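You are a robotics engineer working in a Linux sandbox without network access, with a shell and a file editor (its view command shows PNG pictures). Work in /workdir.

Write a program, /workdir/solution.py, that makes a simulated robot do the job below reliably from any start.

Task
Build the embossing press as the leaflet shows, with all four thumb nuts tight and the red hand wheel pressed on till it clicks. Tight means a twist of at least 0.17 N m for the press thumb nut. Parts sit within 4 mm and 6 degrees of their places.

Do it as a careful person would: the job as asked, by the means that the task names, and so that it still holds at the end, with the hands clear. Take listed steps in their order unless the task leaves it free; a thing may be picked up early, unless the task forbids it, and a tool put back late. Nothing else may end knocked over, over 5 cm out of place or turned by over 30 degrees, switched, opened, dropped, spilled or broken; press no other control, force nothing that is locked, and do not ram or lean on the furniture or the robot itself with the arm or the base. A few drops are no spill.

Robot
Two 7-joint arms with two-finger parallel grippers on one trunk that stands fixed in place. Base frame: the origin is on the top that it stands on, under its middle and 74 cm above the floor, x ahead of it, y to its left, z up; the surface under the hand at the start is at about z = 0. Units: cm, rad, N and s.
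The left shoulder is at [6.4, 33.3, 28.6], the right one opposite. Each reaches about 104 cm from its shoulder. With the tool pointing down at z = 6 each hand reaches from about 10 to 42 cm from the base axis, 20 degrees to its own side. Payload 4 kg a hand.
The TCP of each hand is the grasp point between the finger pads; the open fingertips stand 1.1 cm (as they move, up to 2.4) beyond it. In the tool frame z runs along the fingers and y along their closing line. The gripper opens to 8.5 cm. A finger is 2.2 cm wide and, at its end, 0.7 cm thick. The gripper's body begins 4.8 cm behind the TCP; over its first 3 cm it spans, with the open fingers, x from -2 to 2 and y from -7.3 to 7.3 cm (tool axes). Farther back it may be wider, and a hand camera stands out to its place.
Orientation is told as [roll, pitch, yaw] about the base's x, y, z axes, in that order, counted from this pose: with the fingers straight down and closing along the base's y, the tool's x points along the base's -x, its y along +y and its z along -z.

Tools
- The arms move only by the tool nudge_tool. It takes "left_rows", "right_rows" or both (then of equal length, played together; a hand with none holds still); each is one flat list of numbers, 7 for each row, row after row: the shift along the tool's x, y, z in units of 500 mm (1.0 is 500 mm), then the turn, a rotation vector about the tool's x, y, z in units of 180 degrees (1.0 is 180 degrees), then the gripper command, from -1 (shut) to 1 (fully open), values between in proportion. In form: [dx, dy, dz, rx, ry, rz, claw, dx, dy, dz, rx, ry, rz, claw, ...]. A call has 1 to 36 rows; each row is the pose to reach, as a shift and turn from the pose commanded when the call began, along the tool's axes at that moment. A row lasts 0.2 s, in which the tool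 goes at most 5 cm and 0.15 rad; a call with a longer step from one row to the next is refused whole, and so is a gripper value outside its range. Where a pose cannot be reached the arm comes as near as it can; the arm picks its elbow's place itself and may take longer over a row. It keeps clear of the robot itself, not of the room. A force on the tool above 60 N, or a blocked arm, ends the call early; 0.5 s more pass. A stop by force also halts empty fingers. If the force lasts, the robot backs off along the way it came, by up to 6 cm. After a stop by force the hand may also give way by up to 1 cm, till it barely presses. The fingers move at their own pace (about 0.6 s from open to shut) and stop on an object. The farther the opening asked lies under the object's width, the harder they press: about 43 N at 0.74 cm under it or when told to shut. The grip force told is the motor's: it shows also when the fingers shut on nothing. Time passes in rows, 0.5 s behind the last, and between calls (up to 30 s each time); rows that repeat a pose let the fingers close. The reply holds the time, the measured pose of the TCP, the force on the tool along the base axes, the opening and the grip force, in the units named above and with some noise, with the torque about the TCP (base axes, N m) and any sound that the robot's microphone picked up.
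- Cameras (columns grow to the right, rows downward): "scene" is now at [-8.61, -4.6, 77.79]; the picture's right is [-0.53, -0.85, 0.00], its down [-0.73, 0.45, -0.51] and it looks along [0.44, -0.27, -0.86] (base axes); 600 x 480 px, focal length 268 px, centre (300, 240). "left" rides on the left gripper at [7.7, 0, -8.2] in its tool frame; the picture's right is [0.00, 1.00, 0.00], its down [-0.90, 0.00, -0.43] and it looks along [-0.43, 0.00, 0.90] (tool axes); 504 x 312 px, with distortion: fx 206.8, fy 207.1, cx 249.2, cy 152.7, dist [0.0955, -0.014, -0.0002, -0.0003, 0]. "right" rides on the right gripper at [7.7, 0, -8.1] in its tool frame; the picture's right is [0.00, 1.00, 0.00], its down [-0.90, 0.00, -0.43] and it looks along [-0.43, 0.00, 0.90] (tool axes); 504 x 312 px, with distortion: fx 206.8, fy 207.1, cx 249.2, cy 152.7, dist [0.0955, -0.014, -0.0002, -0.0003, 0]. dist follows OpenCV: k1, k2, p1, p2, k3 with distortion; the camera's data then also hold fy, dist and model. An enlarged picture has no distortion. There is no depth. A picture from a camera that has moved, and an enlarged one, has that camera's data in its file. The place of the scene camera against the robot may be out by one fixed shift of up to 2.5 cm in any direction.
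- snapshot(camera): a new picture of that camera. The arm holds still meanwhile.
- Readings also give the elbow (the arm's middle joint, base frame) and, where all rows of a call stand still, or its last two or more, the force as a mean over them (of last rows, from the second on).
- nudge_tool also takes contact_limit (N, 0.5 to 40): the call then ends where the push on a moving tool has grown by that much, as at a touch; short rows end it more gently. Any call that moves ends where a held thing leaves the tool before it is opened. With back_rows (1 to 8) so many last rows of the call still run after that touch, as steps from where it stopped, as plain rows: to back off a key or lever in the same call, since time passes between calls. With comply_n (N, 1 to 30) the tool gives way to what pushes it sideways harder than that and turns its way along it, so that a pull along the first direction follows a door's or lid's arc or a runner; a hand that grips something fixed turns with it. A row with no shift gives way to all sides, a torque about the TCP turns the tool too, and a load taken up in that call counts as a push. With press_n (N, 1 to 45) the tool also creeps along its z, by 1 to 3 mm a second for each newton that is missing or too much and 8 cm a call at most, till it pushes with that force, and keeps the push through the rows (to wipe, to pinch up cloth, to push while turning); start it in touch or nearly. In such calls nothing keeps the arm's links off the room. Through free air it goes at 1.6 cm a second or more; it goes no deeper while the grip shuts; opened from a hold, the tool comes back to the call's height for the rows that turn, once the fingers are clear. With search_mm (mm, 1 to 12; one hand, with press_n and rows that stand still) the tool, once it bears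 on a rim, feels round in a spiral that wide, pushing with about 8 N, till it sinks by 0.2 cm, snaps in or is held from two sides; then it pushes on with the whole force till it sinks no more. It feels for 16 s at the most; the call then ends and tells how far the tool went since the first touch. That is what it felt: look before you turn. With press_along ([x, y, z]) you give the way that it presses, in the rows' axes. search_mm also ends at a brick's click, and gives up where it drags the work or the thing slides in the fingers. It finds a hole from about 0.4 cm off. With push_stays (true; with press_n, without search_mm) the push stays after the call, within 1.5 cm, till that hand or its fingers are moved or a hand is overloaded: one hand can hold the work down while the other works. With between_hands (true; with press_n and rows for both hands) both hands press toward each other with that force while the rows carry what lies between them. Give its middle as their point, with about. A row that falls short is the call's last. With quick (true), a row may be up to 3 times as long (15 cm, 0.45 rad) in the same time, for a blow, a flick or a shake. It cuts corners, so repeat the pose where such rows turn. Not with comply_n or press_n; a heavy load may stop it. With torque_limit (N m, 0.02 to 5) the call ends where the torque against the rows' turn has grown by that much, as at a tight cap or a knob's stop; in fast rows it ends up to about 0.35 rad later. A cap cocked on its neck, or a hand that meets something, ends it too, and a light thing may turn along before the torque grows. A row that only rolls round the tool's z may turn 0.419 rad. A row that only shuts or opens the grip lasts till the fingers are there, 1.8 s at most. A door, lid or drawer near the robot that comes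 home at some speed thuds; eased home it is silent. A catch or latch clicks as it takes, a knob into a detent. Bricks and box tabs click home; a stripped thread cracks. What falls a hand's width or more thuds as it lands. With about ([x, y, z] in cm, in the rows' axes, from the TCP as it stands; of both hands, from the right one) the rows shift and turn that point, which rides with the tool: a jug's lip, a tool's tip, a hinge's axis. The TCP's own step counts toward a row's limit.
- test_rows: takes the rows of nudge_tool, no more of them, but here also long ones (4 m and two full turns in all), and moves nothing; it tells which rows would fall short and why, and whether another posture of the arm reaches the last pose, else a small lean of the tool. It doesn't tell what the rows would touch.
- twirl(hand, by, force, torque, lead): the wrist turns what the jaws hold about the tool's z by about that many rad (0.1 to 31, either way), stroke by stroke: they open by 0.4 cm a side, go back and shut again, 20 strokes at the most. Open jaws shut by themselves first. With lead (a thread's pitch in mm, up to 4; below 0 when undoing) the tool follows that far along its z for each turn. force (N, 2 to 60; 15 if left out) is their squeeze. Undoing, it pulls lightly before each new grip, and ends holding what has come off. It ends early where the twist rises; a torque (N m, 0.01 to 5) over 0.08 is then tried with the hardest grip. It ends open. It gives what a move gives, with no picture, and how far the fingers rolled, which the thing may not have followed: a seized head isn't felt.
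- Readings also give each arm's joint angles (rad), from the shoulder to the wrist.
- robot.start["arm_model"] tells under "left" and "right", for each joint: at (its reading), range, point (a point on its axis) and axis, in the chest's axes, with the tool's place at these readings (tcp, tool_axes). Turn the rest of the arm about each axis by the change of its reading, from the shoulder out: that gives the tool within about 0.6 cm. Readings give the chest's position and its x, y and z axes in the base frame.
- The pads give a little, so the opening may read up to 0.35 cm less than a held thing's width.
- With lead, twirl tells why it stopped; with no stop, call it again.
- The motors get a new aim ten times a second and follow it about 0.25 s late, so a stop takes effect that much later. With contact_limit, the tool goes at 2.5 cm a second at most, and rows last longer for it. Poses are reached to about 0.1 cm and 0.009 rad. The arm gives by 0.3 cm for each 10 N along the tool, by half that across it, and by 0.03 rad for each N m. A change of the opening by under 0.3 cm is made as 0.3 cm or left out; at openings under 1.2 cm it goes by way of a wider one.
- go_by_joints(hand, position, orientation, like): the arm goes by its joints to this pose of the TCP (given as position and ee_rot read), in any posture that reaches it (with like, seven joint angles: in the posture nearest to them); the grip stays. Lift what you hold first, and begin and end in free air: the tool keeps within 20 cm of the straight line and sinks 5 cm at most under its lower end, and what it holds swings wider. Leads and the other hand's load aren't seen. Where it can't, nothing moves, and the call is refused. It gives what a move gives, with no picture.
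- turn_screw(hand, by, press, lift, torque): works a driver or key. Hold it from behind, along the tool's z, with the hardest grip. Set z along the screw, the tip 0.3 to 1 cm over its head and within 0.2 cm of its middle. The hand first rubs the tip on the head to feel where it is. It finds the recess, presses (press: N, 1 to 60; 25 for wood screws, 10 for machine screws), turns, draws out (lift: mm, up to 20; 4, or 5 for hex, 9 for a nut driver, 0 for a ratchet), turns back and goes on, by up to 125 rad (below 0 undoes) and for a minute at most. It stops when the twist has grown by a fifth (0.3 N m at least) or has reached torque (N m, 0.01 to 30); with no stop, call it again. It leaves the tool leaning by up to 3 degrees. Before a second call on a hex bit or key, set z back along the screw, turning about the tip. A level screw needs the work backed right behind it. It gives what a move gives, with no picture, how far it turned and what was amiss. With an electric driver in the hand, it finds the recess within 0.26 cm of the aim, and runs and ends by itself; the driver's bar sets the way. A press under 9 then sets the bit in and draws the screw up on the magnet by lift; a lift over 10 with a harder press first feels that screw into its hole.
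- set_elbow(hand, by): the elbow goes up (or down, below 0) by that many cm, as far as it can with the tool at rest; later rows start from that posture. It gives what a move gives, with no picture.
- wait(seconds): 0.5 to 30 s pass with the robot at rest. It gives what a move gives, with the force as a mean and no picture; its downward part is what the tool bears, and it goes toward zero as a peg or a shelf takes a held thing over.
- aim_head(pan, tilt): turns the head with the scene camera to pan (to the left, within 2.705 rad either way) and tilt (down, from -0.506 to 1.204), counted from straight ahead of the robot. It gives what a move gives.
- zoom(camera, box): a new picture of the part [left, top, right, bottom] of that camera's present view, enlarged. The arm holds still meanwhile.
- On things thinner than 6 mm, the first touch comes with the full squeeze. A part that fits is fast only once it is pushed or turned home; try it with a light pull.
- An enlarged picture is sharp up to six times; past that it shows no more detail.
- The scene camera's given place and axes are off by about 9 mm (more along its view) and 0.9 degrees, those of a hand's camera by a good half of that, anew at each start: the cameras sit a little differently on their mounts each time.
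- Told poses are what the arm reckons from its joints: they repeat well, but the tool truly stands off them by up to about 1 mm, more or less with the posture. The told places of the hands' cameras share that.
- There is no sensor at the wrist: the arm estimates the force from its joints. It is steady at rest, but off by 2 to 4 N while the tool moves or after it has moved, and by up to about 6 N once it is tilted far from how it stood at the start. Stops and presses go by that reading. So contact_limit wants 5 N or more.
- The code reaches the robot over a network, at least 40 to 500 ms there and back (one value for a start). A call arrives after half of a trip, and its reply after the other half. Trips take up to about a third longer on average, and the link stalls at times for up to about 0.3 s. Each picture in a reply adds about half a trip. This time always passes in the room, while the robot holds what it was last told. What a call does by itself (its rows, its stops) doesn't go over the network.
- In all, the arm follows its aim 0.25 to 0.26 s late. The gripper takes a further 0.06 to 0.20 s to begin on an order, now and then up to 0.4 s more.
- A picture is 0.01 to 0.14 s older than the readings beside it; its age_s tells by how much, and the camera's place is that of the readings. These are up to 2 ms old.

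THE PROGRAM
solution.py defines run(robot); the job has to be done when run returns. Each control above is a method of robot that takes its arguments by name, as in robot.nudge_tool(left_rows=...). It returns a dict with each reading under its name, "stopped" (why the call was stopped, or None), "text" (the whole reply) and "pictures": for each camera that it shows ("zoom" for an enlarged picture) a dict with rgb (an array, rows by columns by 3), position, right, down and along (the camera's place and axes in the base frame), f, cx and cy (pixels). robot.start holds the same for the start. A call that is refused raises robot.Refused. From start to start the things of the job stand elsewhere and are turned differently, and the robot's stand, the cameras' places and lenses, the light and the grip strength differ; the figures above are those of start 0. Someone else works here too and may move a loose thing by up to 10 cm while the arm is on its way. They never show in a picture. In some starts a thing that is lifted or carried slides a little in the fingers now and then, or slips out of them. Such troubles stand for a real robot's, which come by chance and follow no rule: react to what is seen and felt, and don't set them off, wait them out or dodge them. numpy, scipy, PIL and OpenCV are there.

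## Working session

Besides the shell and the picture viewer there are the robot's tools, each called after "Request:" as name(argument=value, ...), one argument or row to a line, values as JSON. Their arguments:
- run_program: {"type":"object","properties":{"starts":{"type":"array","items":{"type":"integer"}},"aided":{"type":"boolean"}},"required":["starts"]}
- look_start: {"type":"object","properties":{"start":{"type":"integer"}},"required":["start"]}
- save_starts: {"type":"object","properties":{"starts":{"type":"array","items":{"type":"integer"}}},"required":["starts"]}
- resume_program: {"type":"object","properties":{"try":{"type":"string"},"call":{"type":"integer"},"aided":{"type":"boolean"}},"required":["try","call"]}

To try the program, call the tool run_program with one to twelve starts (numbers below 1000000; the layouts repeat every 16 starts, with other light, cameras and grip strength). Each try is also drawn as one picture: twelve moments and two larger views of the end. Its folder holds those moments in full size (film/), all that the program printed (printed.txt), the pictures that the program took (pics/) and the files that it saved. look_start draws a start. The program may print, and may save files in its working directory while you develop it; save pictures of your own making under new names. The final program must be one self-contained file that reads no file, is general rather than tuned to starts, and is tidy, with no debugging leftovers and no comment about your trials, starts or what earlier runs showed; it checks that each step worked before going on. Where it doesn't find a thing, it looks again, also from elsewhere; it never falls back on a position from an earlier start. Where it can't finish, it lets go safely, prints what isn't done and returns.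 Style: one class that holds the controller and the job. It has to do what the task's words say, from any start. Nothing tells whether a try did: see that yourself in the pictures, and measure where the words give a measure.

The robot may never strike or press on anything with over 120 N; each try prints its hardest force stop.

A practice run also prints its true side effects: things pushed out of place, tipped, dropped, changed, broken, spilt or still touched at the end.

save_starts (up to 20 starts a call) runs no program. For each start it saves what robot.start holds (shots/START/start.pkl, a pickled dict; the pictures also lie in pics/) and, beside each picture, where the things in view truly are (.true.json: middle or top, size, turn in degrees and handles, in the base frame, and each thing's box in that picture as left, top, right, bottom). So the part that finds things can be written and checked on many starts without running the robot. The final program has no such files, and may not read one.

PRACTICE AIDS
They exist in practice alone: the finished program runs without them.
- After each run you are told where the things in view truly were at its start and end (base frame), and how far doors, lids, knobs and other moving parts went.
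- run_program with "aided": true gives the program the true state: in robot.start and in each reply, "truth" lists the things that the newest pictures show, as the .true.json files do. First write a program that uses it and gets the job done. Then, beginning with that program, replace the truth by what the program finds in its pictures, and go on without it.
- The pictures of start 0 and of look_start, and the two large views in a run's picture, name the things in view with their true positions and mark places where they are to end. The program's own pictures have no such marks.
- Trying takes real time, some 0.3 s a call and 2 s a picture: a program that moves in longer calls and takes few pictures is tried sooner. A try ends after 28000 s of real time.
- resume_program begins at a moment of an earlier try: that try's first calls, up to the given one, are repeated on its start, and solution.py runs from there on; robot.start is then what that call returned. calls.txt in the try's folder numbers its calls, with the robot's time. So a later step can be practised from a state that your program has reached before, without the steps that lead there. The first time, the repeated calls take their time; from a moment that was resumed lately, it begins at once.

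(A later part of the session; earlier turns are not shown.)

```bash
cd /workdir && cat src/a_geom.py src/b_parts.py
```

```text
import functools
import itertools
from types import SimpleNamespace as Record

import cv2
import numpy as np
from scipy.optimize import least_squares
from scipy.spatial import ConvexHull, KDTree
from scipy.spatial.transform import Rotation

X, Y, Z = np.eye(3)


# ---------------------------------------------------------------- poses (4 x 4 matrices, cm)

def unit(v):
    return v / np.maximum(np.linalg.norm(v, axis=-1, keepdims=True), 1e-12)


def wrap(angle):
    return (angle + np.pi) % (2 * np.pi) - np.pi


def pose(place=(0, 0, 0), axes=np.eye(3)):
    T = np.eye(4)
    T[:3, :3], T[:3, 3] = axes, place
    return T


def shift(x=0.0, y=0.0, z=0.0):
    return pose((x, y, z))


def turn(axis, angle):
    return pose(axes=cv2.Rodrigues(np.asarray(axis, float) * angle)[0])


def step(vector):
    """The pose for a shift and a rotation vector."""
    return pose(vector[:3], cv2.Rodrigues(np.array(vector[3:6], float))[0])


def vector_of(T):
    return np.r_[T[:3, 3], Rotation.from_matrix(T[:3, :3]).as_rotvec()]


def inv(T):
    return pose(-T[:3, :3].T @ T[:3, 3], T[:3, :3].T)


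def apply(T, points):
    return np.asarray(points, float) @ T[:3, :3].T + T[:3, 3]


def flat(x, y, z, yaw):
    return shift(x, y, z) @ turn(Z, yaw)


def yaw_of(T):
    return np.arctan2(T[1, 0], T[0, 0])


def on_table(T, height=0.0):
    """The pose made level at z = 0; the point at that height on its z axis stays over its place."""
    return flat(*apply(T, height * Z)[:2], 0, yaw_of(T))


def angle_between(a, b):
    return np.arccos(np.clip(unit(a) @ unit(b), -1, 1))


def between(a, b, pace, turn_pace=0.13):
    """Even steps from pose a to pose b."""
    v = vector_of(inv(a) @ b)
    n = int(np.ceil(max(np.linalg.norm(v[:3]) / pace, np.linalg.norm(v[3:]) / turn_pace, 1)))
    return [a @ step(v * (k + 1) / n) for k in range(n)]


def along(corners, pace, turn_pace=0.13):
    """Even steps through a list of poses."""
    return [T for a, b in itertools.pairwise(corners) for T in between(a, b, pace, turn_pace)]


def apart(a, b):
    """The level distance between two places."""
    return np.linalg.norm(np.asarray(a)[..., :2] - np.asarray(b)[..., :2], axis=-1)


DOWN = turn(Y, np.pi)


# ---------------------------------------------------------------- shapes: unions of convex solids

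def box(x, y, z):
    """Corners of a box; each side is a range, or a half width about zero."""
    sides = [s if np.ndim(s) else (-s, s) for s in (x, y, z)]
    return np.array(list(itertools.product(*sides)), float)


def ring(radius, z, x=0.0, y=0.0, n=24):
    a = np.arange(n) * 2 * np.pi / n
    return np.c_[x + radius * np.cos(a), y + radius * np.sin(a), np.full(n, z)]


def drum(radius, z0, z1, x=0.0, y=0.0, top=None, n=24):
    return np.r_[ring(radius, z0, x, y, n), ring(top or radius, z1, x, y, n)]


def axle(radius, x0, x1):
    return drum(radius, x0, x1)[:, [2, 0, 1]]


def slab(x, y, z0, z1, corner):
    """A plate with rounded corners."""
    return np.vstack([drum(corner, z0, z1, sx * (x - corner), sy * (y - corner), n=16)
                      for sx in (-1, 1) for sy in (-1, 1)])


def padded(points, margin):
    return (points[:, None] + margin * np.r_[np.eye(3), -np.eye(3)]).reshape(-1, 3)


def edge_samples(a, b, spacing):
    n = max(1, int(round(np.linalg.norm(b - a) / spacing)))
    return a + np.outer((np.arange(n) + 0.5) / n, b - a), np.tile((b - a) / n, (n, 1))


def depth_in(solids, points):
    """How deep points lie in the union of the solids (below zero: outside)."""
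    return np.max([-(points @ s.planes[:, :3].T + s.planes[:, 3]).max(axis=-1) for s in solids], axis=0)


def make_shape(bodies, marks=(), spacing=0.25):
    """Convex bodies and outlines drawn on level faces -> solids, and points along all edges."""
    solids, rows = [], []
    for corners in bodies:
        hull = ConvexHull(corners)
        corners_used = corners[hull.vertices]
        middle = corners_used.mean(axis=0)
        solids.append(Record(corners=corners_used, planes=np.unique(hull.equations.round(6), axis=0), middle=middle,
                             radius=np.linalg.norm(corners_used - middle, axis=1).max(),
                             low=hull.min_bound, high=hull.max_bound))
        for i, neighbours in enumerate(hull.neighbors):
            for k, j in enumerate(neighbours):
                n1, n2 = hull.equations[i, :3], hull.equations[j, :3]
                if i < j and n1 @ n2 < 0.99999:
                    p, t = edge_samples(*corners[np.delete(hull.simplices[i], k)], spacing)
                    rows.append(np.c_[p, t, np.tile(np.r_[n1, n2, n1 @ n2 > 0.85], (len(p), 1))])
    rows = np.vstack(rows)
    p, t, n1 = rows[:, :3], unit(rows[:, 3:6]), rows[:, 6:9]
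    around = (np.arange(12) + 0.5) * np.pi / 6
    probes = p + 0.01 * (np.cos(around)[:, None, None] * n1 + np.sin(around)[:, None, None] * np.cross(t, n1))
    filled = (depth_in(solids, probes) > 0).sum(axis=0)
    rows = rows[(filled < 11) & ((filled != 6) | (rows[:, 12] > 0))]
    for outline in marks:
        for a, b in zip(outline, np.roll(outline, 1, axis=0)):
            p, t = edge_samples(a, b, spacing)
            rows = np.r_[rows, np.c_[p, t, np.tile(np.r_[Z, Z, 0], (len(p), 1))]]
    return Record(solids=solids, points=rows[:, :3], along=rows[:, 3:6], n1=rows[:, 6:9], n2=rows[:, 9:12],
                  smooth=rows[:, 12] > 0, corners=np.vstack([s.corners for s in solids]))


def moved_solid(s, T):
    corners, normals = apply(T, s.corners), s.planes[:, :3] @ T[:3, :3].T
    return Record(corners=corners, planes=np.c_[normals, s.planes[:, 3] - normals @ T[:3, 3]], radius=s.radius,
                  middle=apply(T, s.middle), low=corners.min(axis=0), high=corners.max(axis=0))


def outside_of(points, places):
    """How far places lie outside the level outline of the points."""
    planes = ConvexHull(points[:, :2]).equations
    return np.maximum((places[:, :2] @ planes[:, :2].T + planes[:, 2]).max(axis=1), 0)


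def joined(pieces):
    """One shape from several, each given with its pose."""
    places = {key: np.vstack([apply(T, getattr(s, key)) for s, T in pieces]) for key in ("points", "corners")}
    ways = {key: np.vstack([getattr(s, key) @ T[:3, :3].T for s, T in pieces]) for key in ("along", "n1", "n2")}
    return Record(solids=[moved_solid(solid, T) for s, T in pieces for solid in s.solids],
                  smooth=np.concatenate([s.smooth for s, T in pieces]), **places, **ways)


def hidden(shape, T, eye, points):
    """Which points the shape at pose T hides from the eye."""
    eye, points = apply(inv(T), eye), apply(inv(T), points)
    length = np.linalg.norm(points - eye, axis=1)
    rays = (points - eye) / length[:, None]
    out = np.zeros(len(points), bool)
    for s in shape.solids:
        near = np.flatnonzero(~out & (np.linalg.norm(np.cross(rays, s.middle - eye), axis=1) < s.radius))
        slope = rays[near] @ s.planes[:, :3].T
        t = -(s.planes[:, :3] @ eye + s.planes[:, 3] + 0.012) / np.where(np.abs(slope) < 1e-9, 1e-9, slope)
        enter = np.where(slope < -1e-9, t, 0).max(axis=1)
        leave = np.where(slope >= -1e-9, t, np.inf).min(axis=1)
        out[near] = (enter > 0) & (enter < np.minimum(leave, length[near]))
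    return out


# ---------------------------------------------------------------- the kit
# The press frame has its origin under the middle of the base, the label toward -y and the wheel toward +x.

SIDES = (-1, 1)
RODS = [(sx * 4.1, sy * 2.6) for sy in SIDES for sx in SIDES]
ROD_TOP = 12.6
PRESS_HEIGHT = 13.2
LABEL = np.array([[-3.53, -5.6, 1.4], [3.53, -5.6, 1.4], [3.53, -6.74, 1.4], [-3.53, -6.74, 1.4]])


def span(side, near, far):
    return sorted((side * near, side * far))


def base_shape():
    ear = [(3.29, 4.75), (2.85, 4.75), (2.85, 5.05), (3.05, 5.25), (3.29, 5.25)]
    bodies = [box(7.17, 6.97, (0, 1.3))] + [box(3.29, span(s, 4.34, 5.28), (1.4, 4.75)) for s in SIDES]
    for x, y in RODS:
        bodies += [drum(0.275, 1.4, 10.6, x, y, n=12), drum(0.3, 10.6, 12.25, x, y, n=12),
                   drum(0.3, 12.25, ROD_TOP, x, y, top=0.2, n=12),
                   np.array([[np.sign(x) * u, np.sign(y) * v, z] for u, z in ear for v in (4.34, 5.28)])]
    return make_shape(bodies, [LABEL])


def frame_shape():
    post = [(0.625, 0), (3.58, 0), (3.58, 8.78), (0.82, 8.78), (0.625, 8.6)]
    posts = [np.array([[x, s * y, z] for x in (-0.685, 0.685) for y, z in post]) for s in SIDES]
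    return make_shape(posts + [box(0.685, 0.625, (0, 1.3))], [ring(0.325, 8.78, 0, s * 2.6, 12) for s in SIDES])


def roller_shape(*extra):
    return make_shape([axle(1.5, -3.23, 3.23), axle(0.6, -5.12, -3.23), axle(0.6, 3.23, 5.12), *extra])


def bed_shape():
    ends = [[(7.5, 0.6), (7.5, 1), (-3.3, 1), (-3.42, 0.88), (-3.42, 0.6)],
            [(-7.5, 0.6), (-7.5, 1), (-6.8, 1), (-6.68, 0.88), (-6.68, 0.6)]]
    return make_shape([box(2.8, 7.5, (0, 0.6))] + [box(span(s, 2.45, 2.8), (-6.68, -3.42), (0.6, 0.72)) for s in SIDES]
                      + [np.array([[x, y, z] for x in (-2.8, 2.8) for y, z in end]) for end in ends])


def block_shape():
    return make_shape([box(0.74, 0.6, (0, 2.2))] + [box(span(s, 0.74, 1.05), 1.1, (1.1, 2.2)) for s in SIDES],
                      spacing=0.12)


def kind(shape, colour, core, rest=0.6, repeats=2, roll=None, sure=0.85, lies=()):
    """core: points inside the coloured part; rest: height of the origin in the tray;
    repeats: how often it looks the same in one turn about z (0: round); roll: an axis it is round about;
    sure: the score of a clear sighting; lies: the turns (axis, degrees) by which it can have fallen over."""
    turns = [np.eye(4)] + [turn(axis, np.radians(degrees)) for axis, degrees in lies]
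    return Record(shape=shape, colour=colour, core=np.array(core, float), rest=rest, repeats=repeats, roll=roll,
                  sure=sure, lies=[shift(z=-apply(T, shape.corners)[:, 2].min()) @ T for T in turns])


def grid(x, y, z):
    return list(itertools.product(x, y, z))


KINDS = {
    "base": kind(base_shape(), "dark", grid((-6.2, 6.2), (-6, -3, 0, 3, 6), [1.3]) + grid((-2, 2), (-2, 2), [1.3]),
                 rest=0.0, repeats=1),
    "frame": kind(frame_shape(), "teal", grid([0], (-3.2, -1.4, 1.4, 3.2), (1, 4, 7)),
                  lies=[(Y, 90), (X, 90), (X, 180)]),
    "steel roller": kind(roller_shape(), "light", grid((-2.5, 0, 2.5), (-0.5, 0.5), [0]), rest=2.4, roll=0, sure=0.75),
    "bed": kind(bed_shape(), "light", grid((-2, 0, 2), (-6, -2, 2, 6), [0.5]), rest=1.4, repeats=1,
                lies=[(Y, 180), (X, 90), (X, -90)]),
    "die": kind(make_shape([box(2.4, 1.6, (0, 0.4))], spacing=0.15), "brass",
                grid((-2, -0.7, 0.7, 2), (-1.3, 0, 1.3), [0.3]), rest=1.4, sure=0.95, lies=[(X, 90), (Y, 90)]),
    "drive roller": kind(roller_shape(axle(0.45, 5.12, 7.32)), "black", grid((-2.5, 0, 2.5), (-0.8, 0, 0.8), [0]),
                         rest=2.4, repeats=1, roll=0, sure=0.72),
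    "block": kind(block_shape(), "orange", grid((-0.5, 0.5), (-0.3, 0.3), (0.8, 1.9)),
                  lies=[(X, 90), (Y, 90), (X, 180), (X, 66), (Y, 74)]),
    "top plate": kind(make_shape([slab(5.2, 3.7, 0, 0.8, 0.6), box(0.48, 2.32, (0.8, 2.95))],
                                 [ring(0.33, 0.8, x, y, 12) for x, y in RODS]),
                      "teal", grid((-4.4, -2.6, 2.6, 4.4), (-1.6, 0, 1.6), [0.7]) + grid((-2, 2), (-3.2, 3.2), [0.7]),
                      lies=[(Y, 155.5), (X, 122.7), (X, 90), (Y, 90)]),
    "nut": kind(make_shape([drum(1.155, 0.4, 1.4, n=32), drum(0.7, 0, 0.4)], [ring(0.328, 1.4, n=24)], spacing=0.12),
                "brass", ring(0.75, 1.2, n=8), repeats=0, roll=2, sure=0.75, lies=[(X, 90), (X, 180), (X, 41)]),
    "wheel": kind(make_shape([drum(2.5, 0.7, 1.8, n=42), drum(1.14, 1.8, 2.2, n=32), drum(0.9, 0, 0.7)], spacing=0.2),
                  "red", ring(1.9, 1.6, n=12), repeats=0, roll=2, sure=0.55,
                  lies=[(X, 23.6), (X, 90), (X, 163.6), (X, 180)]),
}
STAR = ring(0.56, 0.44, n=12) * np.tile([[1, 1, 1], [0.55, 0.55, 1]], (6, 1))
STARS = make_shape([box(2.4, 1.6, (0, 0.4))], [STAR + p for p in grid((-1.37, 0, 1.37), (-0.68, 0.68), [0])], 0.1)


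# ---------------------------------------------------------------- the hand, in its tool frame

OPEN = 8.5


def tip_length(width):
    """How far the fingertips stand beyond the TCP; they swing forward as they shut."""
    return np.sqrt(5.71 ** 2 - (width / 2 - 0.49) ** 2) - 3.25


@functools.cache
def hand_shape(width):
    y, tip = width / 2, tip_length(width)
    elbow = -8.6 + 0.3 * (OPEN - width)
    bodies = [np.r_[box(1.5, 2.1, (-5.0, -4.8)), box(1.5, 4.1, (-10, -7.5))], drum(3.8, -17, -10, n=12),
              drum(4.7, -34, -17, n=12), box((-5.6, -3), 2.0, (-12, -8.2)), box((6.3, 9.8), 1.4, (-11.6, -8.3)),
              box((3.5, 7), 0.6, (-12.6, -10.2)), box((3, 8.3), 4.6, (-17.2, -13.4))]
    for s in SIDES:
        bodies += [box(1.1, span(s, y, y + 0.7), (tip - 3.75, tip)),
                   box(1.1, span(s, y + 0.7, y + 1.35), (tip - 3.75, tip - 0.6)),
                   np.r_[box(1.5, span(s, y + 0.1, y + 1.5), (tip - 5, tip - 3.75)),
                         box(1.5, span(s, y + 2, y + 3.2), (tip - 5.4, tip - 4.5))],
                   np.r_[box(1.8, span(s, y + 0.15, y + 1.35), (tip - 5.4, tip - 5.2)),
                         box(1.95, span(s, 0.6, 1.95), (-8.2, -7.4))],
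                   np.r_[box(1.4, span(s, y + 2, y + 3.2), (tip - 5.4, tip - 5.2)),
                         box(1.5, span(s, 5.6, 7.0), (elbow - 0.6, elbow + 0.4))]]
    return make_shape(bodies, spacing=0.5)


def clearance(a, A, b, B):
    """Roughly the least gap between shape a at pose A and shape b at pose B."""
    least = 5.0
    for one, other, T in ((a, b, inv(B) @ A), (b, a, inv(A) @ B)):
        points = apply(T, np.r_[one.points, one.corners])
        for s in other.solids:
            near = points[((points > s.low - least) & (points < s.high + least)).all(axis=1)]
            if len(near):
                least = min(least, max(0.0, -depth_in([s], near).max()))
            if least == 0:
                return least
    return least
```

```bash
cd /workdir && cat src/d_vision.py src/e_steps.py
```

```text
# ---------------------------------------------------------------- vision: colours, edges and model fitting

BINS = 8


def ramp(x, zero, one):
    return np.clip((x - zero) / (one - zero), 0, 1)


def log_colour(rgb):
    """Redness, yellowness and brightness."""
    r, g, b = np.moveaxis(np.log(cv2.GaussianBlur(rgb.astype(np.float32), (0, 0), 0.8) + 8), -1, 0)
    return np.stack([r - g, g - b, g], axis=-1)


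def wood_colour(rgb):
    """The colour of the wooden top in a wide picture; it serves as the white balance."""
    c = log_colour(rgb).reshape(-1, 3)
    c = c[c[:, 2] > np.median(c[:, 2]) - 0.4]
    warmth = c[:, 0] + c[:, 1]
    return np.median(c[warmth > np.median(warmth)], axis=0)


def colour_maps(rgb, wood):
    u, v, light = np.moveaxis(log_colour(rgb) - wood + (0.15, 0.21, 0), -1, 0)
    grey = ramp(np.hypot(u, v), 0.19, 0.12)
    glare = ramp(rgb[..., :2].min(axis=-1).astype(float), 235, 248) * ramp(v, 0.0, 0.1)
    return {"teal": ramp(u, -0.12, -0.25),
            "orange": ramp(u, 0.26, 0.35) * ramp(v, 0.08, 0.16) * ramp(v - u, 0.12, 0.02),
            "red": ramp(u, 0.22, 0.38) * ramp(v, 0.14, 0.06),
            "brass": np.maximum(ramp(v, 0.33, 0.48) * ramp(v - u, 0.15, 0.3), glare),
            "light": grey * ramp(light, -0.55, -0.25),
            "dark": grey * ramp(light, 0.05, -0.2) * ramp(v, 0.04, 0.0),
            "black": grey * ramp(light, -0.4, -0.7),
            "wood": ramp(np.hypot(u - 0.16, v - 0.23), 0.19, 0.12)}


def camera_pose(picture):
    axes = Rotation.from_matrix(np.c_[picture["right"], picture["down"], picture["along"]]).as_matrix()
    return pose(picture["position"], axes)


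def make_view(picture, lens, wood, screens=()):
    """A picture made ready for fitting. lens corrects the camera's told pose; screens are (shape, pose) in front."""
    rgb, told = np.asarray(picture["rgb"]), camera_pose(picture)
    tone = 16 * np.sqrt(cv2.GaussianBlur(rgb.astype(np.float32), (0, 0), 0.8) + 10)
    return Record(rgb=rgb, tone=tone, told=told, camera=told @ lens, f=picture["f"], screens=list(screens),
                  centre=np.array([picture["cx"], picture["cy"]]) - 0.5, size=np.array(rgb.shape[1::-1]),
                  colours=colour_maps(rgb, wood), edges={})


def project(view, points):
    p = apply(inv(view.camera), points)
    return p[..., :2] / np.maximum(p[..., 2:], 0.5) * view.f + view.centre


def ground_points(view, pixels, z):
    rays = np.c_[(pixels - view.centre) / view.f, np.ones(len(pixels))] @ view.camera[:3, :3].T
    return view.camera[:3, 3] + rays * (z - view.camera[2, 3]) / np.minimum(rays[:, 2:], -1e-3)


def inside(view, pixels, margin=2):
    return ((pixels > margin) & (pixels < view.size - 1 - margin)).all(axis=-1)


def sample(image, pixels, *layer):
    x, y = (np.clip(pixels[..., k] + 0.5, 0, image.shape[-1 - k] - 1).astype(int) for k in (0, 1))
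    return image[(*layer, y, x)]


def edge_maps(view, blur):
    """Edge strength by direction, spread over about blur pixels."""
    blur = int(np.clip(round(blur), 0, 12))
    if "fine" not in view.edges:
        gx, gy = (cv2.Sobel(view.tone, cv2.CV_32F, *d, scale=0.125) for d in ((1, 0), (0, 1)))
        xx, yy, xy = (gx * gx).sum(axis=2), (gy * gy).sum(axis=2), (gx * gy).sum(axis=2)
        size, doubled = np.maximum(np.sqrt(xx + yy) - 1.0, 0), np.arctan2(-2 * xy, yy - xx)
        view.edges["fine"] = [size / (size + 5) * np.maximum(np.cos(doubled - 2 * np.pi * k / BINS), 0) ** 2
                              for k in range(BINS)]
    if blur not in view.edges:
        disc = cv2.getStructuringElement(cv2.MORPH_ELLIPSE, (2 * (blur // 2) + 1,) * 2)
        maps = np.array([cv2.GaussianBlur(cv2.dilate(m, disc), (0, 0), 0.5 + blur / 2) for m in view.edges["fine"]])
        view.edges[blur] = maps - 0.5 * maps.mean(axis=0)
    return view.edges[blur]


def facing(shape, index, eye):
    """Which edge points face an eye given in the shape's frame (one eye, or rows of them)."""
    a, b = (eye @ n[index].T > (n[index] * shape.points[index]).sum(axis=1) for n in (shape.n1, shape.n2))
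    return np.where(shape.smooth[index], a != b, a | b)


def in_sight(view, points, blockers):
    seen = inside(view, project(view, points))
    for shape, T in [*blockers, *view.screens]:
        seen[seen] = ~hidden(shape, T, view.camera[:3, 3], points[seen])
    return seen


def visible_edges(view, shape, T, blockers):
    index = np.flatnonzero(facing(shape, slice(None), apply(inv(T), view.camera[:3, 3])))
    return index[in_sight(view, apply(T, shape.points[index]), [(shape, T), *blockers])]


def pose_scores(view, part, poses, index, core, blur):
    """How well the part, at each of the poses, explains the edges and colours of the view."""
    shape, maps, out = part.shape, edge_maps(view, blur), []
    points = np.r_[shape.points[index], shape.points[index] + shape.along[index], core].astype(np.float32)
    n = len(index)
    for chunk in np.array_split(inv(view.camera) @ poses, 1 + len(poses) * len(points) // 400000):
        p = points @ chunk[:, :3, :3].transpose(0, 2, 1).astype(np.float32) + chunk[:, None, :3, 3].astype(np.float32)
        pixels = p[..., :2] / np.maximum(p[..., 2:], 0.5) * np.float32(view.f) + view.centre.astype(np.float32)
        run = pixels[:, n:2 * n] - pixels[:, :n]
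        eyes = -np.einsum("nij,ni->nj", chunk[:, :3, :3], chunk[:, :3, 3])
        weight = np.hypot(run[..., 0], run[..., 1]) * facing(shape, index, eyes)
        direction = np.rint(np.arctan2(run[..., 1], run[..., 0]) * (BINS / np.pi)).astype(int) % BINS
        edge = sample(maps, pixels[:, :n], direction) * inside(view, pixels[:, :n])
        colour = sample(view.colours[part.colour], pixels[:, 2 * n:]).mean(axis=1) if len(core) else 1.0
        out.append((weight * edge).sum(axis=1) / (weight.sum(axis=1) + 1e-6) * (0.15 + 0.85 * colour))
    return np.concatenate(out)


def stepped(T, about, vectors):
    """The poses that T takes after steps (rows of shift and rotation) in the frame about."""
    steps = np.tile(np.eye(4), (len(vectors), 1, 1))
    steps[:, :3, :3], steps[:, :3, 3] = Rotation.from_rotvec(vectors[:, 3:]).as_matrix(), vectors[:, :3]
    return about @ steps @ inv(about) @ T


def search_pose(views, part, T, about, spread, blockers):
    """Coarse search near T by rounds of sampling; gives the best step, in units of spread."""
    random = np.random.default_rng(0)
    radius = np.linalg.norm(apply(inv(about) @ T, part.shape.corners), axis=1).max()
    reach = max(spread[:2].max(), 0.6 * radius * spread[3:].max())
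    prepared = []
    for view in views:
        index = random.permutation(visible_edges(view, part.shape, T, blockers))[:250]
        core = part.core[in_sight(view, apply(T, part.core), blockers)]
        prepared.append((view, index, core, reach * view.f / np.linalg.norm(view.camera[:3, 3] - T[:3, 3])))
    best, scale = np.zeros((1, 6)), 1.0
    while scale == 1 or scale * max(p[3] for p in prepared) > 0.7:
        tries = np.r_[best, best[random.integers(len(best), size=900)] + scale * random.normal(size=(900, 6))]
        poses = stepped(T, about, tries * spread)
        score = sum(pose_scores(view, part, poses, index, core, 0.5 * scale * pixels)
                    for view, index, core, pixels in prepared)
        best = tries[np.argsort(-score * np.exp(-0.006 * (tries ** 2).sum(axis=1)))[:30]]
        scale *= 0.4
    return best[0]


def match_edges(view, shape, T, index, reach):
    """For edge points of a shape: their picture normals, how far along them an edge lies, its strength, a weight."""
    pixels = project(view, apply(T, shape.points[index]))
    run = project(view, apply(T, shape.points[index] + shape.along[index])) - pixels
    tangent = unit(run)
    normal = tangent[:, ::-1] * (1, -1)
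    steps = np.arange(-int(reach) - 3, int(reach) + 4)
    profile = 0
    for side in (-1.5, 0, 1.5):
        at = (pixels[:, None] + steps[:, None] * normal[:, None] + side * tangent[:, None]).astype(np.float32)
        profile = profile + cv2.remap(view.tone, at[..., 0], at[..., 1], cv2.INTER_LINEAR,
                                      borderMode=cv2.BORDER_REPLICATE)
    slope = np.linalg.norm(profile[:, 2:] - profile[:, :-2], axis=2) / 6
    before, middle, after, steps = slope[:, :-2], slope[:, 1:-1], slope[:, 2:], steps[2:-2]
    merit = np.sqrt(middle) * (middle >= before) * (middle > after) * np.exp(-0.5 * (steps / (0.6 * reach)) ** 2)
    pick = np.arange(len(index)), merit.argmax(axis=1)
    a, b, c = before[pick], middle[pick], after[pick]
    offset = steps[pick[1]] + np.clip(0.5 * (a - c) / np.minimum(a - 2 * b + c, -1e-6), -0.5, 0.5)
    return normal, offset, ramp(b, 1.0, 6.0) * (merit[pick] > 0), np.minimum(np.linalg.norm(run, axis=1), 8)


def fit_pose(views, part, T, spread, about=None, blockers=(), search=True):
    """Fits the part's pose, expected within spread (three shifts, three turns in the frame about) of T.
    support is the share of its edges that were found; score and trust weigh in the colour, much and a little, and
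    are about 1 for a clear sighting; evidence also grows with the length of the edges."""
    shape, start = part.shape, T
    spread = np.maximum(np.array(spread, float), 1e-5)
    about = pose(apply(T, part.core.mean(axis=0))) if about is None else about
    x = search_pose(views, part, T, about, spread, blockers) if search else np.zeros(6)
    for round_, reach in enumerate((5, 4, 3, 2.5, 2, 2)):
        poses = stepped(start, about, np.r_[[x], x + 0.01 * np.eye(6)] * spread)
        T = poses[0]
        if round_ % 3 == 0:
            edges = [visible_edges(view, shape, T, blockers) for view in views]
        rows = []
        for view, index in zip(views, edges):
            if len(index):
                normal, *found = match_edges(view, shape, T, index, reach)
                pixels = np.array([project(view, apply(P, shape.points[index])) for P in poses])
                rows.append(np.column_stack([((pixels[1:] - pixels[0]) * normal).sum(axis=2).T / 0.01, *found]))
        if not rows:
            return Record(pose=start, support=0.0, score=0.0, trust=0.0, evidence=0.0, step=np.zeros(6))
        rows = np.vstack(rows)
        J, (offset, strength, length) = rows[:, :6], rows[:, 6:].T
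        dx = np.zeros(6)
        for _ in range(5):
            weight = strength * length / 25 / (1 + ((offset - J @ dx) / (0.35 * reach)) ** 2) ** 1.5
            dx = np.linalg.solve((J.T * weight) @ J + np.eye(6), (J.T * weight) @ offset - x)
        x = x + dx
    T = stepped(start, about, x[None] * spread)[0]
    support = (length * strength * np.exp(-0.5 * ((offset - J @ dx) / 1.5) ** 2)).sum() / length.sum()
    core = apply(T, part.core)
    colours = np.concatenate([sample(view.colours[part.colour], project(view, core[in_sight(view, core, blockers)]))
                              for view in views])
    colour = colours.mean() if len(colours) else 0.5
    return Record(pose=T, support=support, score=support * (0.15 + 0.85 * colour) / part.sure,
                  trust=support * (0.6 + 0.4 * colour) / part.sure,
                  evidence=length.sum() * (support * (0.6 + 0.4 * colour) / part.sure - 0.55), step=x * spread)


def track(views, part, T, spread, about=None, blockers=()):
    """Fits a part close to where it was; a pose farther off is taken only if it fits clearly better."""
    best = fit_pose(views, part, T, spread, about, blockers, search=False)
    for scale, lead in ((1, 0.04), (4, 0.08)):
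        if best.support < 0.9:
            fit = fit_pose(views, part, T, scale * np.array(spread), about, blockers)
            best = fit if fit.support > best.support + lead else best
    return best


def spot(view, part, rest, area, count):
    """The likeliest places of a part anywhere in the view. rest is its pose on the origin; area tests places."""
    random = np.random.default_rng(0)
    middle = apply(rest, part.core.mean(axis=0))
    radius = np.linalg.norm(apply(rest, part.shape.corners) - middle, axis=1).max()
    pitch = np.clip(0.13 * radius, 0.3, 0.9)
    pixels_per_cm = view.f / (view.camera[2, 3] - middle[2])
    stride = max(1.0, pitch * pixels_per_cm)
    pixels = np.stack(np.meshgrid(*(np.arange(0, n - 1, stride) for n in view.size)), axis=-1).reshape(-1, 2)
    near_colour = cv2.GaussianBlur(view.colours[part.colour].astype(np.float32), (0, 0), 0.3 * radius * pixels_per_cm)
    places = ground_points(view, pixels[sample(near_colour, pixels) > 0.15], middle[2])
    places = places[area(places)]
    places = places[in_sight(view, places, [])]
    if not len(places):
        return []
    repeats = part.repeats if abs(rest[2, 2]) > 0.99 else 1
    yaws = np.arange(0, 2 * np.pi / repeats, 1.3 * pitch / radius) if repeats else [0.0]
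    poses = np.tile([turn(Z, yaw) @ shift(*-middle) @ rest for yaw in yaws], (len(places), 1, 1))
    poses[:, :3, 3] += np.repeat(places, len(yaws), axis=0)
    core = part.core @ poses[:, :3, :3].transpose(0, 2, 1) + poses[:, None, :3, 3]
    poses = poses[sample(view.colours[part.colour], project(view, core)).mean(axis=1) > 0.5]
    if not len(poses):
        return []
    outline = np.unique(np.concatenate([visible_edges(view, part.shape, T, []) for T in random.choice(poses, 6)]))
    outline = random.permutation(outline)
    for points, keep in ((60, 3000), (300, 400)):
        poses = poses[np.argsort(-pose_scores(view, part, poses, outline[:points], part.core, stride))[:keep]]
    found = []
    while len(poses) and len(found) < count:
        found.append(fit_pose([view], part, poses[0], (pitch, pitch, 0, 0, 0, pitch / radius * (len(yaws) > 1))))
        turned = (poses[:, :3, :2] * poses[0, :3, :2]).sum(axis=1).min(axis=1) < 0.8
        poses = poses[turned | (apart(poses[:, :3, 3], poses[0, :3, 3]) > min(radius, 3.0))]
    return sorted(found, key=lambda fit: -fit.score)


def label_evidence(view, T):
    """Above zero if the label's place on a base at T is warmer in colour than the plate beside it."""
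    warmth, tones = log_colour(view.rgb)[..., :2].sum(axis=-1), []
    for x in (np.linspace(-3, 3, 9), (-5.6, -4.6, 4.6, 5.6)):
        points = apply(T, grid(x, (-5.8, -6.55), [1.4]))
        points = points[in_sight(view, points, [(KINDS["base"].shape, T)])]
        if len(points) < 4:
            return 0.0
        tones.append(np.median(sample(warmth, project(view, points))))
    return tones[0] - tones[1] - 0.08


def star_evidence(views, T):
    """Above zero if stars show on the upper face of a die at T, below zero if that face is seen to be plain."""
    strengths = []
    for view in views:
        index = visible_edges(view, STARS, T, [])
        index = index[STARS.points[index, 2] > 0.42]
        if len(index) > 100:
            strengths.append(match_edges(view, STARS, T, index, 2)[2].mean())
    return max(strengths) - 0.3 if strengths else 0.0


def calibration(sightings):
    """The correction of the hand camera's told pose, from rounds of (told pose, base pose as the camera saw it)."""
    marks = np.r_[grid((-7, 7), (-7, 7), [1.4]), [(x, y, ROD_TOP) for x, y in RODS]]

    def bearings(T):
        p = apply(T, marks)
        return (p[:, :2] / p[:, 2:]).ravel()

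    def errors(x):
        misses = [bearings(inv(told @ step(x[:6])) @ flat(*place[:2], 0, place[2])) - bearings(seen)
                  for place, views in zip(x[6:].reshape(-1, 3), sightings) for told, seen in views]
        return np.r_[np.concatenate(misses) / 0.002, x[:3] / 0.6, x[3:6] / 0.02]

    first = [told @ seen for told, seen in (views[0] for views in sightings)]
    guess = np.r_[np.zeros(6), np.ravel([(*T[:2, 3], yaw_of(T)) for T in first])]
    x = least_squares(errors, guess, loss="soft_l1", x_scale="jac").x
    return step(x[:6]), flat(*x[-3:-1], 0, x[-1]), np.median(np.abs(errors(x))) * 0.002


# ---------------------------------------------------------------- how each part is held and where it goes

QUARTER = np.pi / 2
ALL_ROUND = np.arange(12) * np.pi / 6


def grip(width, level, tips, yaws, places=((0, 0),), tilts=(0.0,), play=1.2):
    """Tool poses in the part's frame. The pads close across width at the height level, the fingertips reach down
    to tips, and the jaws come with play to spare."""
    poses = []
    for place, yaw, tilt in itertools.product(places, yaws, tilts):
        axes = (turn(Z, yaw) @ turn(Y, tilt) @ DOWN)[:3, :3]
        bite = (level - tips - 1.1 * abs(np.sin(tilt))) / np.cos(tilt)
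        poses.append(pose((*place, level) + axes[:, 2] * (bite - tip_length(width)), axes))
    return Record(width=width, opening=min(OPEN, width + play), poses=poses)


ALONG_X, ALONG_Y, LEANS = (-QUARTER, QUARTER), (0, np.pi), (0, -0.2, 0.2, -0.4, 0.4)
GRIPS = {
    "wall ends": grip(6.6, 3.5, 2.0, ALONG_X, [(0, -4.9), (0, 4.9)], (*LEANS, -0.6, 0.6), play=2),
    "wall faces": grip(0.94, 3.2, 1.7, ALONG_Y, [(0, -4.81), (0, 4.81)], (0, -0.12, 0.12), play=1.6),
    "frame": grip(7.2, 7.7, 6.6, ALONG_Y, tilts=LEANS),
    "steel roller": grip(3.0, 0, -0.9, ALONG_Y, tilts=LEANS[:3]),
    "bed": grip(5.6, 0.5, 0.1, ALONG_X, [(0, 6.9)], LEANS[:3], play=0.9),
    "die": grip(4.8, 0.25, 0.1, ALONG_X, [(0, -0.35), (0, 0.35)], LEANS[:3], play=0.9),
    "drive roller": grip(3.0, 0, -0.9, ALONG_Y, tilts=LEANS[:3]),
    "block": grip(2.1, 1.7, 1.15, ALONG_X, tilts=LEANS[:3]),
    "top plate": grip(0.98, 2.1, 1.05, ALONG_X, tilts=(*LEANS, -0.6, 0.6), play=1.6),
    "nut": grip(2.35, 0.9, 0.35, ALL_ROUND),
    "wheel": grip(5.2, 1.25, 0.12, ALL_ROUND, tilts=(np.pi / 4,)),
}


def turning_grips(name, T, angle):
    """Grips on a fallen part at T for turning it toward upright by that angle, and its pose after that turn."""
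    corners, middle = KINDS[name].shape.corners, centre_of(name, T)
    axis = unit(np.cross(T[:3, 2], Z)) if T[2, 2] > -0.97 else T[:3, 1 if name == "top plate" else 0]
    turned = pose(middle) @ turn(axis, angle) @ pose(-middle) @ T
    depths = [min(middle[2] - apply(P, corners)[:, 2].min() - 0.12, 1.2) for P in (T, turned)]
    across = (apply(T, corners) - middle) @ axis
    width, poses = np.ptp(across), []
    for tilt, side in itertools.product(angle / 2 + np.array([0, 0.05, 0.1]), SIDES):
        fingers = turn(axis, -tilt)[:3, :3] @ -Z
        axes = np.c_[np.cross(side * axis, fingers), side * axis, fingers]
        downs = np.array([-Z, turn(axis, -angle)[:3, :3] @ -Z])
        tip = np.linalg.lstsq(downs, depths - 1.1 * np.abs(downs @ axes[:, 0]), rcond=0.05)[0]
        place = middle + axis * (across.max() - width / 2) + tip - fingers * tip_length(min(width, OPEN))
        poses.append(inv(T) @ pose(place, axes))
    grips = Record(width=width, opening=min(OPEN, width + 1.2), poses=poses if width < OPEN - 0.6 else [])
    return grips, shift(*-middle[:2], -apply(turned, corners)[:, 2].min()) @ turned


def seat(name, T, entry=0.0, home=0.25):
    """A part's place in the press. It goes in along its own -z, first meets the press entry cm before the end,
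    and is in once it is within home."""
    return Record(name=name, pose=T, entry=entry, home=home)


POCKET = shift(0, -5.05, 0.6)
SEATS = [*(seat("frame", shift(s * 4.1, 0, 1.4), 11.2) for s in SIDES),
         seat("steel roller", shift(z=3.3), 7.5),
         seat("bed", shift(z=4.8), 0.5),
         seat("die", shift(z=4.8) @ POCKET, 0.4),
         seat("drive roller", shift(z=7.3), 3.5),
         *(seat("block", shift(s * 4.1, 0, 7.85), 2.35) for s in SIDES),
         seat("top plate", shift(z=10.2), 2.4, home=0.2),
         *(seat("nut", shift(*RODS[k], 10.95), 1.65, home=1.0) for k in (0, 3, 1, 2)),
         seat("wheel", shift(5.7, 0, 7.3) @ turn(Y, QUARTER), 1.75, home=0.45)]
FIRM = ("base", "frame", "top plate")
NEEDED = {name: max(1, sum(s.name == name for s in SEATS)) for name in KINDS}


def new_thing(name, T, score):
    """A part on the table. lost: it has to be looked for; seat: where it is built in; origin: where it was taken."""
    return Record(name=name, pose=T, score=score, lost=False, seat=None, origin=T, in_hand=None)


def twins(name, T):
    """The poses in which a part looks the same as at T."""
    repeats = KINDS[name].repeats or 12
    return [T @ turn(Z, 2 * np.pi * k / repeats) for k in range(repeats)]


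def misfit(name, T, place):
    """How a part at T stands off a place: sideways, along the place's z, and by what angle."""
    roll, D = KINDS[name].roll, inv(place) @ T
    angles = [np.linalg.norm(vector_of(P)[3:]) if roll is None else angle_between(P[:3, roll], np.eye(3)[roll])
              for P in twins(name, D)]
    return np.hypot(*D[:2, 3]), D[2, 3], min(angles)


def centre_of(name, T):
    return apply(T, KINDS[name].core.mean(axis=0))


def middle_of(thing):
    return centre_of(thing.name, thing.pose)


def corners_of(thing):
    return apply(thing.pose, KINDS[thing.name].shape.corners)


@functools.cache
def outline_of(name):
    return make_shape([padded(KINDS[name].shape.corners, 0.2)], spacing=5)


def covers(a, b):
    """Whether the middle of thing b lies within the outline of thing a."""
    corners, p = KINDS[a.name].shape.corners, apply(inv(a.pose), middle_of(b))
    return np.all((p > corners.min(axis=0) - (1, 1, 9)) & (p < corners.max(axis=0) + (1, 1, 9)))


def settled(name, T):
    """A fitted pose, set exactly on the table, the tray's floor or the part's holder where it lies that close."""
    part = KINDS[name]
    if part.roll == 0:
        T = pose(T[:3, 3], np.c_[T[:3, 0], unit(np.cross(Z, T[:3, 0])), unit(Z - T[2, 0] * T[:3, 0])])
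    levels = np.array([0.0, 0.6, part.rest - part.lies[0][2, 3]])
    gaps = levels - apply(T, part.shape.corners)[:, 2].min()
    gap = gaps[np.abs(gaps).argmin()]
    return shift(z=gap * (abs(gap) < 0.3)) @ T
```

```bash
cd /workdir && cat dev/harness.py && cat dev/logs.py && cat src/c_kin.py
```

```text
# ================= development harness (not part of the final program)
import pickle, time, os, traceback, sys, builtins
CONFIG = dict()
LOG = None
def short(t):
    for a, b in (("the force on the tool changed by as much as was asked", "CONTACT"), ("; the commanded pose now lies on the row's line, as far along as the tool got", ""), ("; the commanded pose is now the measured one", ""), ("stopped in ", ""), (" (left hand)", ""), (" (right hand)", "")): t = t.replace(a, b)
    return t
def _fmt(x):
    if isinstance(x, str): return short(x)
    if isinstance(x, np.ndarray): return np.array2string(x.astype(float), precision=2, suppress_small=True, separator=' ', max_line_width=200).replace('  ', ' ')
    if isinstance(x, (float, np.floating)): return f'{x:.2f}'
    return str(x)
def trace(*a):
    if LOG: LOG.write(f'{SPY.n:4d} {SPY.t:6.1f} ' + ' '.join(_fmt(x) for x in a) + '\n'); LOG.flush()
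def print(*a, **k):
    trace('PRINT', *a)
    if LOG and a and str(a[0]).startswith('Setback') and not isinstance(sys.exc_info()[1], (RuntimeError, SPY.Refused)): trace(traceback.format_exc())
    builtins.print(*a, **k)
class Spy:
    def __init__(s, robot): s.r = robot; s.n = 0; s.start = robot.start; s.Refused = robot.Refused; s.t = 0; s.pics = []
    def __getattr__(s, name):
        f = getattr(s.r, name)
        def g(**k):
            try: r = f(**k)
            except s.Refused as e:
                s.n += 1; trace('REFUSED', name, str(e)[:300]); raise
            s.n += 1
            if 'time' in r: s.t = r['time']
            extra = [l for l in r['text'].split('\n') if l.strip() and not l.startswith(('left_', 'right_', 'chest', 'head', 'time', 'left joints', 'right joints'))]
            text = short(' / '.join(extra) or r['stopped'] or '')
            if name not in ('zoom', 'snapshot') and text and not (text.endswith('CONTACT') and len(text) < 18): trace('#', name, '|', text[:400])
            if name == 'zoom': s.pics.append(r['pictures']['zoom'])
            return r
        return g
_fit, _track, _calibration = fit_pose, track, calibration
_drawn = {}; _last = []
def _name(part): return next((k for k, p in KINDS.items() if p is part), 'press')
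def fit_pose(views, part, T, spread, about=None, blockers=(), search=True):
    f = _fit(views, part, T, spread, about, blockers, search); _last.append(f)
    if LOG:
        for v in views: _drawn.setdefault(v.n, (v, []))[1].append((_name(part), part.shape, f, list(blockers)))
    return f
def track(views, part, T, spread, about=None, blockers=()):
    _last.clear(); f = _track(views, part, T, spread, about, blockers)
    trace('  track', _name(part), 'trust', f.trust, 'sup', np.array([g.support for g in _last]), f.step)
    for v in views:
        if v.n in _drawn: _drawn[v.n][1][:] = [e for e in _drawn[v.n][1] if e[2] is f or not any(e[2] is g for g in _last)]
    return f
def calibration(r):
    out = _calibration(r); trace('  calibration', len(r[-1]), vector_of(out[0]) * [1, 1, 1, 100, 100, 100], f'{out[2]:.4f}'); return out
def _flush():
    for n, (v, fits) in list(_drawn.items()):
        im = cv2.resize(v.rgb[..., ::-1], None, fx=1.5, fy=1.5, interpolation=cv2.INTER_CUBIC)
        im = (255 * (im / 255.) ** 0.8).astype(np.uint8)
        best = {}
        for name, sh, f, bl in fits:
            key = (name, *np.round(f.pose[:2, 3] / 4))
            if key not in best or f.evidence >= best[key][2].evidence: best[key] = (name, sh, f, bl)
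        for j, (name, sh, f, bl) in enumerate(best.values()):
            if len(best) > 4 and f.score < 0.5: continue
            i = visible_edges(v, sh, f.pose, bl)
            for u in (project(v, apply(f.pose, sh.points[i])) + 0.5) * 1.5 - 0.5: cv2.circle(im, tuple((u * 16).round().astype(int)), 10, (255, 0, 255) if name != 'press' else (0, 255, 0), -1, cv2.LINE_AA, 4)
            u = project(v, f.pose[:3, 3]) * 1.5
            cv2.putText(im, f'{name} {f.score:.2f} {f.trust:.2f}', (3, 28 + 14 * j) if len(best) <= 3 else tuple(u.astype(int)), 0, 0.45, (0, 255, 255), 1)
        cv2.imwrite(f'fit_{n:04d}.jpg', im, [1, 85])
    _drawn.clear()
def where(T): return np.r_[T[:3, 3], np.degrees(yaw_of(T)), np.degrees(angle_between(T[:3, 2], Z))]
class Dev(PressBuilder):
    def look(s, *a, **k):
        if len(_drawn) > 3: _flush()
        v = super().look(*a, **k); v.n = s.robot.n; _drawn[v.n] = (v, [])
        if CONFIG.get('keep'):
            pickle.dump(dict(picture=s.robot.pics[-1], lens=s.lens, wood=s.wood, tool=v.tool, w=s.width(), things=s.things, held=s.held, press=s.press), open(f'view_{s.robot.n:04d}.pkl', 'wb'))
        s.robot.pics.clear()
        return v
    def recheck(s, thing):
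        _last.clear(); before = thing.pose
        try: super().recheck(thing)
        finally: trace('  recheck', thing.name, 'trust', np.array([f.trust for f in _last]), 'score', max(f.score for f in _last), vector_of(inv(before) @ thing.pose)[[0, 1, 5]])
    def examine(s, thing, guess):
        f = super().examine(thing, guess); trace('  examine', thing.name, where(guess), '->', *(() if f is None else (where(f.pose), 'trust', f.trust))); return f
    def find(s, thing):
        trace('find', thing.name, where(thing.pose)); super().find(thing); trace('found', thing.name, where(thing.pose))
    def survey(s, names, first):
        super().survey(names, first); trace('survey', ' '.join(f'{t.name[:5]}={t.score:.2f}' for t in s.things))
    def choose_station(s, view):
        T = super().choose_station(view); trace('station', where(T), apart(T[:3, 3], s.foot), 'from', where(s.press.pose)); return T
    def take(s, thing, grips, ends, back=9):
        p = super().take(thing, grips, ends, back); trace('take', thing.name, s.width(), 'lean', np.degrees(angle_between(s.tool()[:3, 2], -Z)), 'radial', apart(s.tool()[:3, 3], s.foot)); return p
    def lower(s, target, taps):
        s._hs = []; ok = super().lower(target, taps); hs = s._hs[1::2]
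        trace('lower', target.name, ok, len(hs) - 1, ' '.join(f'{h:.2f}' for i, h in enumerate(hs) if i in (0, len(hs) - 1) or abs(h - hs[i - 1]) > 0.15)); return ok
    def height_over(s, place):
        h = super().height_over(place); getattr(s, '_hs', []).append(h); return h
    def track_bed(s, view):
        b = super().track_bed(view); trace('  bed at', b.seat.pose[:2, 3]); return b
    def turn_over(s, thing):
        trace('turn over', thing.name, where(thing.pose)); super().turn_over(thing)
    def put_down(s, T):
        trace('put down', where(T)); super().put_down(T)
    def order(s, name, **k):
        if name == 'twirl' and CONFIG.get('no_twirl'): s._tight = True; return 'rose to the torque'
        if name == 'go_by_joints' and s.held: trace('carry by joints')
        r = super().order(name, **k)
        if k.get('press_n'): trace('  pushed', k['press_n'], s.reading('wrist_force') @ s.press.pose[:3, :3])
        return r
    def inspect(s, thing):
        h = super().inspect(thing)
        return 0 if CONFIG.get('no_twirl') else h
    def follow(s, poses, hand=None, **feel):
        drops = CONFIG.get('drop', {})
        if s.held and drops.get(s.held.name) and len(poses) > 20 and s.held.pose[2, 2] > 0.9:
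            k = int(len(poses) * drops[s.held.name].pop(0)); super().follow(poses[:k + 1]); trace('FORCED DROP', s.held.name, where(s.tool() @ s.held.in_hand))
            s.opening[s.hand] = min(OPEN, s.grips.width + 0.8); super().follow(poses[k + 1:k + 4]); s.jaws(0)
        return super().follow(poses, hand, **feel)
    def steps(s):
        for k, (title, job) in enumerate(super().steps()):
            if CONFIG.get('first', 0) <= k <= CONFIG.get('last', 99):
                def go(k=k, title=title, job=job):
                    _flush(); d = {a: v for a, v in s.__dict__.items() if a not in ('robot', 'state')}; d['_step'] = k
                    pickle.dump(d, open(f'state_{s.robot.n:04d}.pkl', 'wb')); trace('===', k, title, f'cpu {time.process_time():.0f}'); job()
                yield title, go
def run(robot):
    global SPY, LOG
    SPY = Spy(robot); LOG = open('log.txt', 'w')
    if CONFIG.get('resume'):
        b = Dev.__new__(Dev); b.__dict__.update(pickle.load(open(CONFIG['resume'], 'rb'))); b.robot, b.state = SPY, robot.start
        CONFIG['first'] = b._step; SPY.n = int(CONFIG['resume'][-8:-4])
    else: b = Dev(SPY)
    try: (globals().get('experiment') or Dev.build)(b)
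    except Exception: trace(traceback.format_exc()); traceback.print_exc(file=sys.stdout)
    finally:
        _flush(); trace('end', f'cpu {time.process_time():.0f}', *([where(b.press.pose)] if b.press else []))
import sys,glob,re,collections
out=collections.defaultdict(list)
for f in sorted(glob.glob(f'/workdir/runs/{sys.argv[1]}*/log.txt')):
    s=f.split('start')[1].split('/')[0]
    for l in open(f):
        m=re.search(r' lower (.*?) (True|False) (\d+) (.*)',l)
        if m:
            h=m[4].split()
            out[m[1]].append(h[-1] if m[3]=='0' else f'[{s}]{m[3]}@{h[0]}>{h[-1]}'+('!' if m[2]=='False' else ''))
for k,v in out.items():
    clean=[float(x) for x in v if x[0]!='[']
    print(f'{k}: {len(clean)} direct ({min(clean,default=0):.2f}..{max(clean,default=0):.2f}) |',' '.join(x for x in v if x[0]=='[' and (len(sys.argv)<3 or '!' in x or int(re.search(r'\](\d+)@',x)[1])>=int(sys.argv[2]))))


# ---------------------------------------------------------------- arm kinematics

def arm_from(model, chest):
    """The joint screws of one arm in the base frame."""
    axes = unit(np.array(model["axis"], float) @ chest[:3, :3].T)
    tool_axes = Rotation.from_matrix(np.array(model["tool_axes"], float).T).as_matrix()
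    points = apply(chest, model["point"])
    return Record(at=np.array(model["at"]), limits=np.array(model["range"]), axes=axes, points=points,
                  cross=np.array([np.cross(np.eye(3), a) for a in axes]), tool=chest @ pose(model["tcp"], tool_axes),
                  foot=points[0])


def forward(arm, q):
    """Tool poses, joint points and joint axes for rows of joint angles."""
    T = np.tile(np.eye(4), (len(q), 1, 1))
    points, axes = np.empty((2, len(q), 7, 3))
    for j, K in enumerate(arm.cross):
        points[:, j] = T[:, :3, :3] @ arm.points[j] + T[:, :3, 3]
        axes[:, j] = T[:, :3, :3] @ arm.axes[j]
        a = (q[:, j] - arm.at[j])[:, None, None]
        joint = np.tile(np.eye(4), (len(q), 1, 1))
        joint[:, :3, :3] += np.sin(a) * K + (1 - np.cos(a)) * (K @ K)
        joint[:, :3, 3] = arm.points[j] - joint[:, :3, :3] @ arm.points[j]
        T = T @ joint
    return T @ arm.tool, points, axes


def solve_joints(arm, goals, q, rounds):
    """Brings rows of joint angles to their goals with the third joint kept; also tells which arrived."""
    q = q.copy()
    for _ in range(rounds):
        T, points, axes = forward(arm, q)
        error = np.c_[(goals[:, :3, 3] - T[:, :3, 3]) / 30,
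                      Rotation.from_matrix(goals[:, :3, :3] @ T[:, :3, :3].transpose(0, 2, 1)).as_rotvec()]
        size = np.linalg.norm(error, axis=1)
        if size.max() < 1e-3:
            break
        J = np.concatenate([np.cross(axes, T[:, None, :3, 3] - points) / 30, axes], axis=2)
        J[:, 2] = 0
        damping = (1e-4 + 0.05 * size ** 2)[:, None, None] * np.eye(6)
        q += (J @ np.linalg.solve(J.transpose(0, 2, 1) @ J + damping, error[..., None]))[..., 0].clip(-0.5, 0.5)
    return wrap(q), size < 3e-3


def postures(arm, paths):
    """For each path of tool poses: the cost of the best elbow-up posture along it, and its first joint angles."""
    paths = np.asarray(paths)
    swivels = np.array([0.0, -0.35, 0.35, -0.8, 0.8])
    goals = np.repeat(paths, len(swivels), axis=0)
    q = np.zeros((len(goals), 7)) + [0, 0.4, 0, 1.6, 0, 1.15, 0]
    q[:, 2] = np.tile(swivels, len(paths))
    wrist = goals[:, 0, :3, 3] - 31 * goals[:, 0, :3, 2] - arm.foot
    T, points, axes = forward(arm, q)
    now = points[:, 5] - arm.foot
    q[:, 0] = wrap(np.arctan2(wrist[:, 1], wrist[:, 0]) - np.arctan2(now[:, 1], now[:, 0])) * np.sign(arm.axes[0, 2])
    T, points, axes = forward(arm, q)
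    q[:, 6] = np.arctan2((np.cross(T[:, :3, 0], goals[:, 0, :3, 0]) * axes[:, 6]).sum(axis=1),
                         (T[:, :3, 0] * goals[:, 0, :3, 0]).sum(axis=1))
    cost = 0.3 * np.abs(q[:, 2])
    worst = np.full(len(q), np.inf)
    for k in range(paths.shape[1]):
        before = q
        q, arrived = solve_joints(arm, goals[:, k], q, 14)
        if k == 0:
            first = q
        else:
            arrived &= np.abs(q - before).max(axis=1) < 2.0
        room = np.minimum(q - arm.limits[:, 0], arm.limits[:, 1] - q)
        room[:, 3] = np.minimum(2.5 * (arm.limits[3, 1] - q[:, 3]), 0.7 * (q[:, 3] - 0.2))
        room[:, 5] = np.minimum(2 * room[:, 5], q[:, 5] + 0.4)
        worst = np.minimum(worst, np.where(arrived, room.min(axis=1), -1))
    cost = np.where(worst > 0.1, cost + 3 * np.maximum(0.7 - worst, 0) ** 2 / 0.36, np.inf).reshape(len(paths), -1)
    best = cost.argmin(axis=1)
    return cost.min(axis=1), first.reshape(len(paths), -1, 7)[np.arange(len(paths)), best]


def leeway(arm, q, poses):
    """How far the joints keep from their limits while the tool goes through close-lying poses."""
    q, least = np.array([q]), np.inf
    for T in poses:
        reached, arrived = solve_joints(arm, T[None], q, 8)
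        q = q + wrap(reached - q)
        room = np.minimum(q - arm.limits[:, 0], arm.limits[:, 1] - q)[0, [1, 3, 5, 6]].min()
        least = min(least, room if arrived[0] else -1)
    return least


def routes(start, goal, n=25):
    """Straight ways between two tool poses: turning either way round, directly or by way of pointing straight down."""
    shares = np.linspace(0, 1, n)
    yaws = [np.arctan2(-T[0, 1], T[1, 1]) for T in (start, goal)]
    leans = [vector_of(inv(turn(Z, yaw) @ DOWN) @ T)[3:] for yaw, T in zip(yaws, (start, goal))]
    swing = wrap(yaws[1] - yaws[0])
    for part, angle in itertools.product((1.0, 0.3), (swing, swing - 2 * np.pi * np.sign(swing))):
        yield np.array([pose(start[:3, 3] + s * (goal - start)[:3, 3]) @ turn(Z, yaws[0] + s * angle) @ DOWN
                        @ turn(leans[0] * ramp(s, part, 0) + leans[1] * ramp(s, 1 - part, 1), 1) for s in shares])
```

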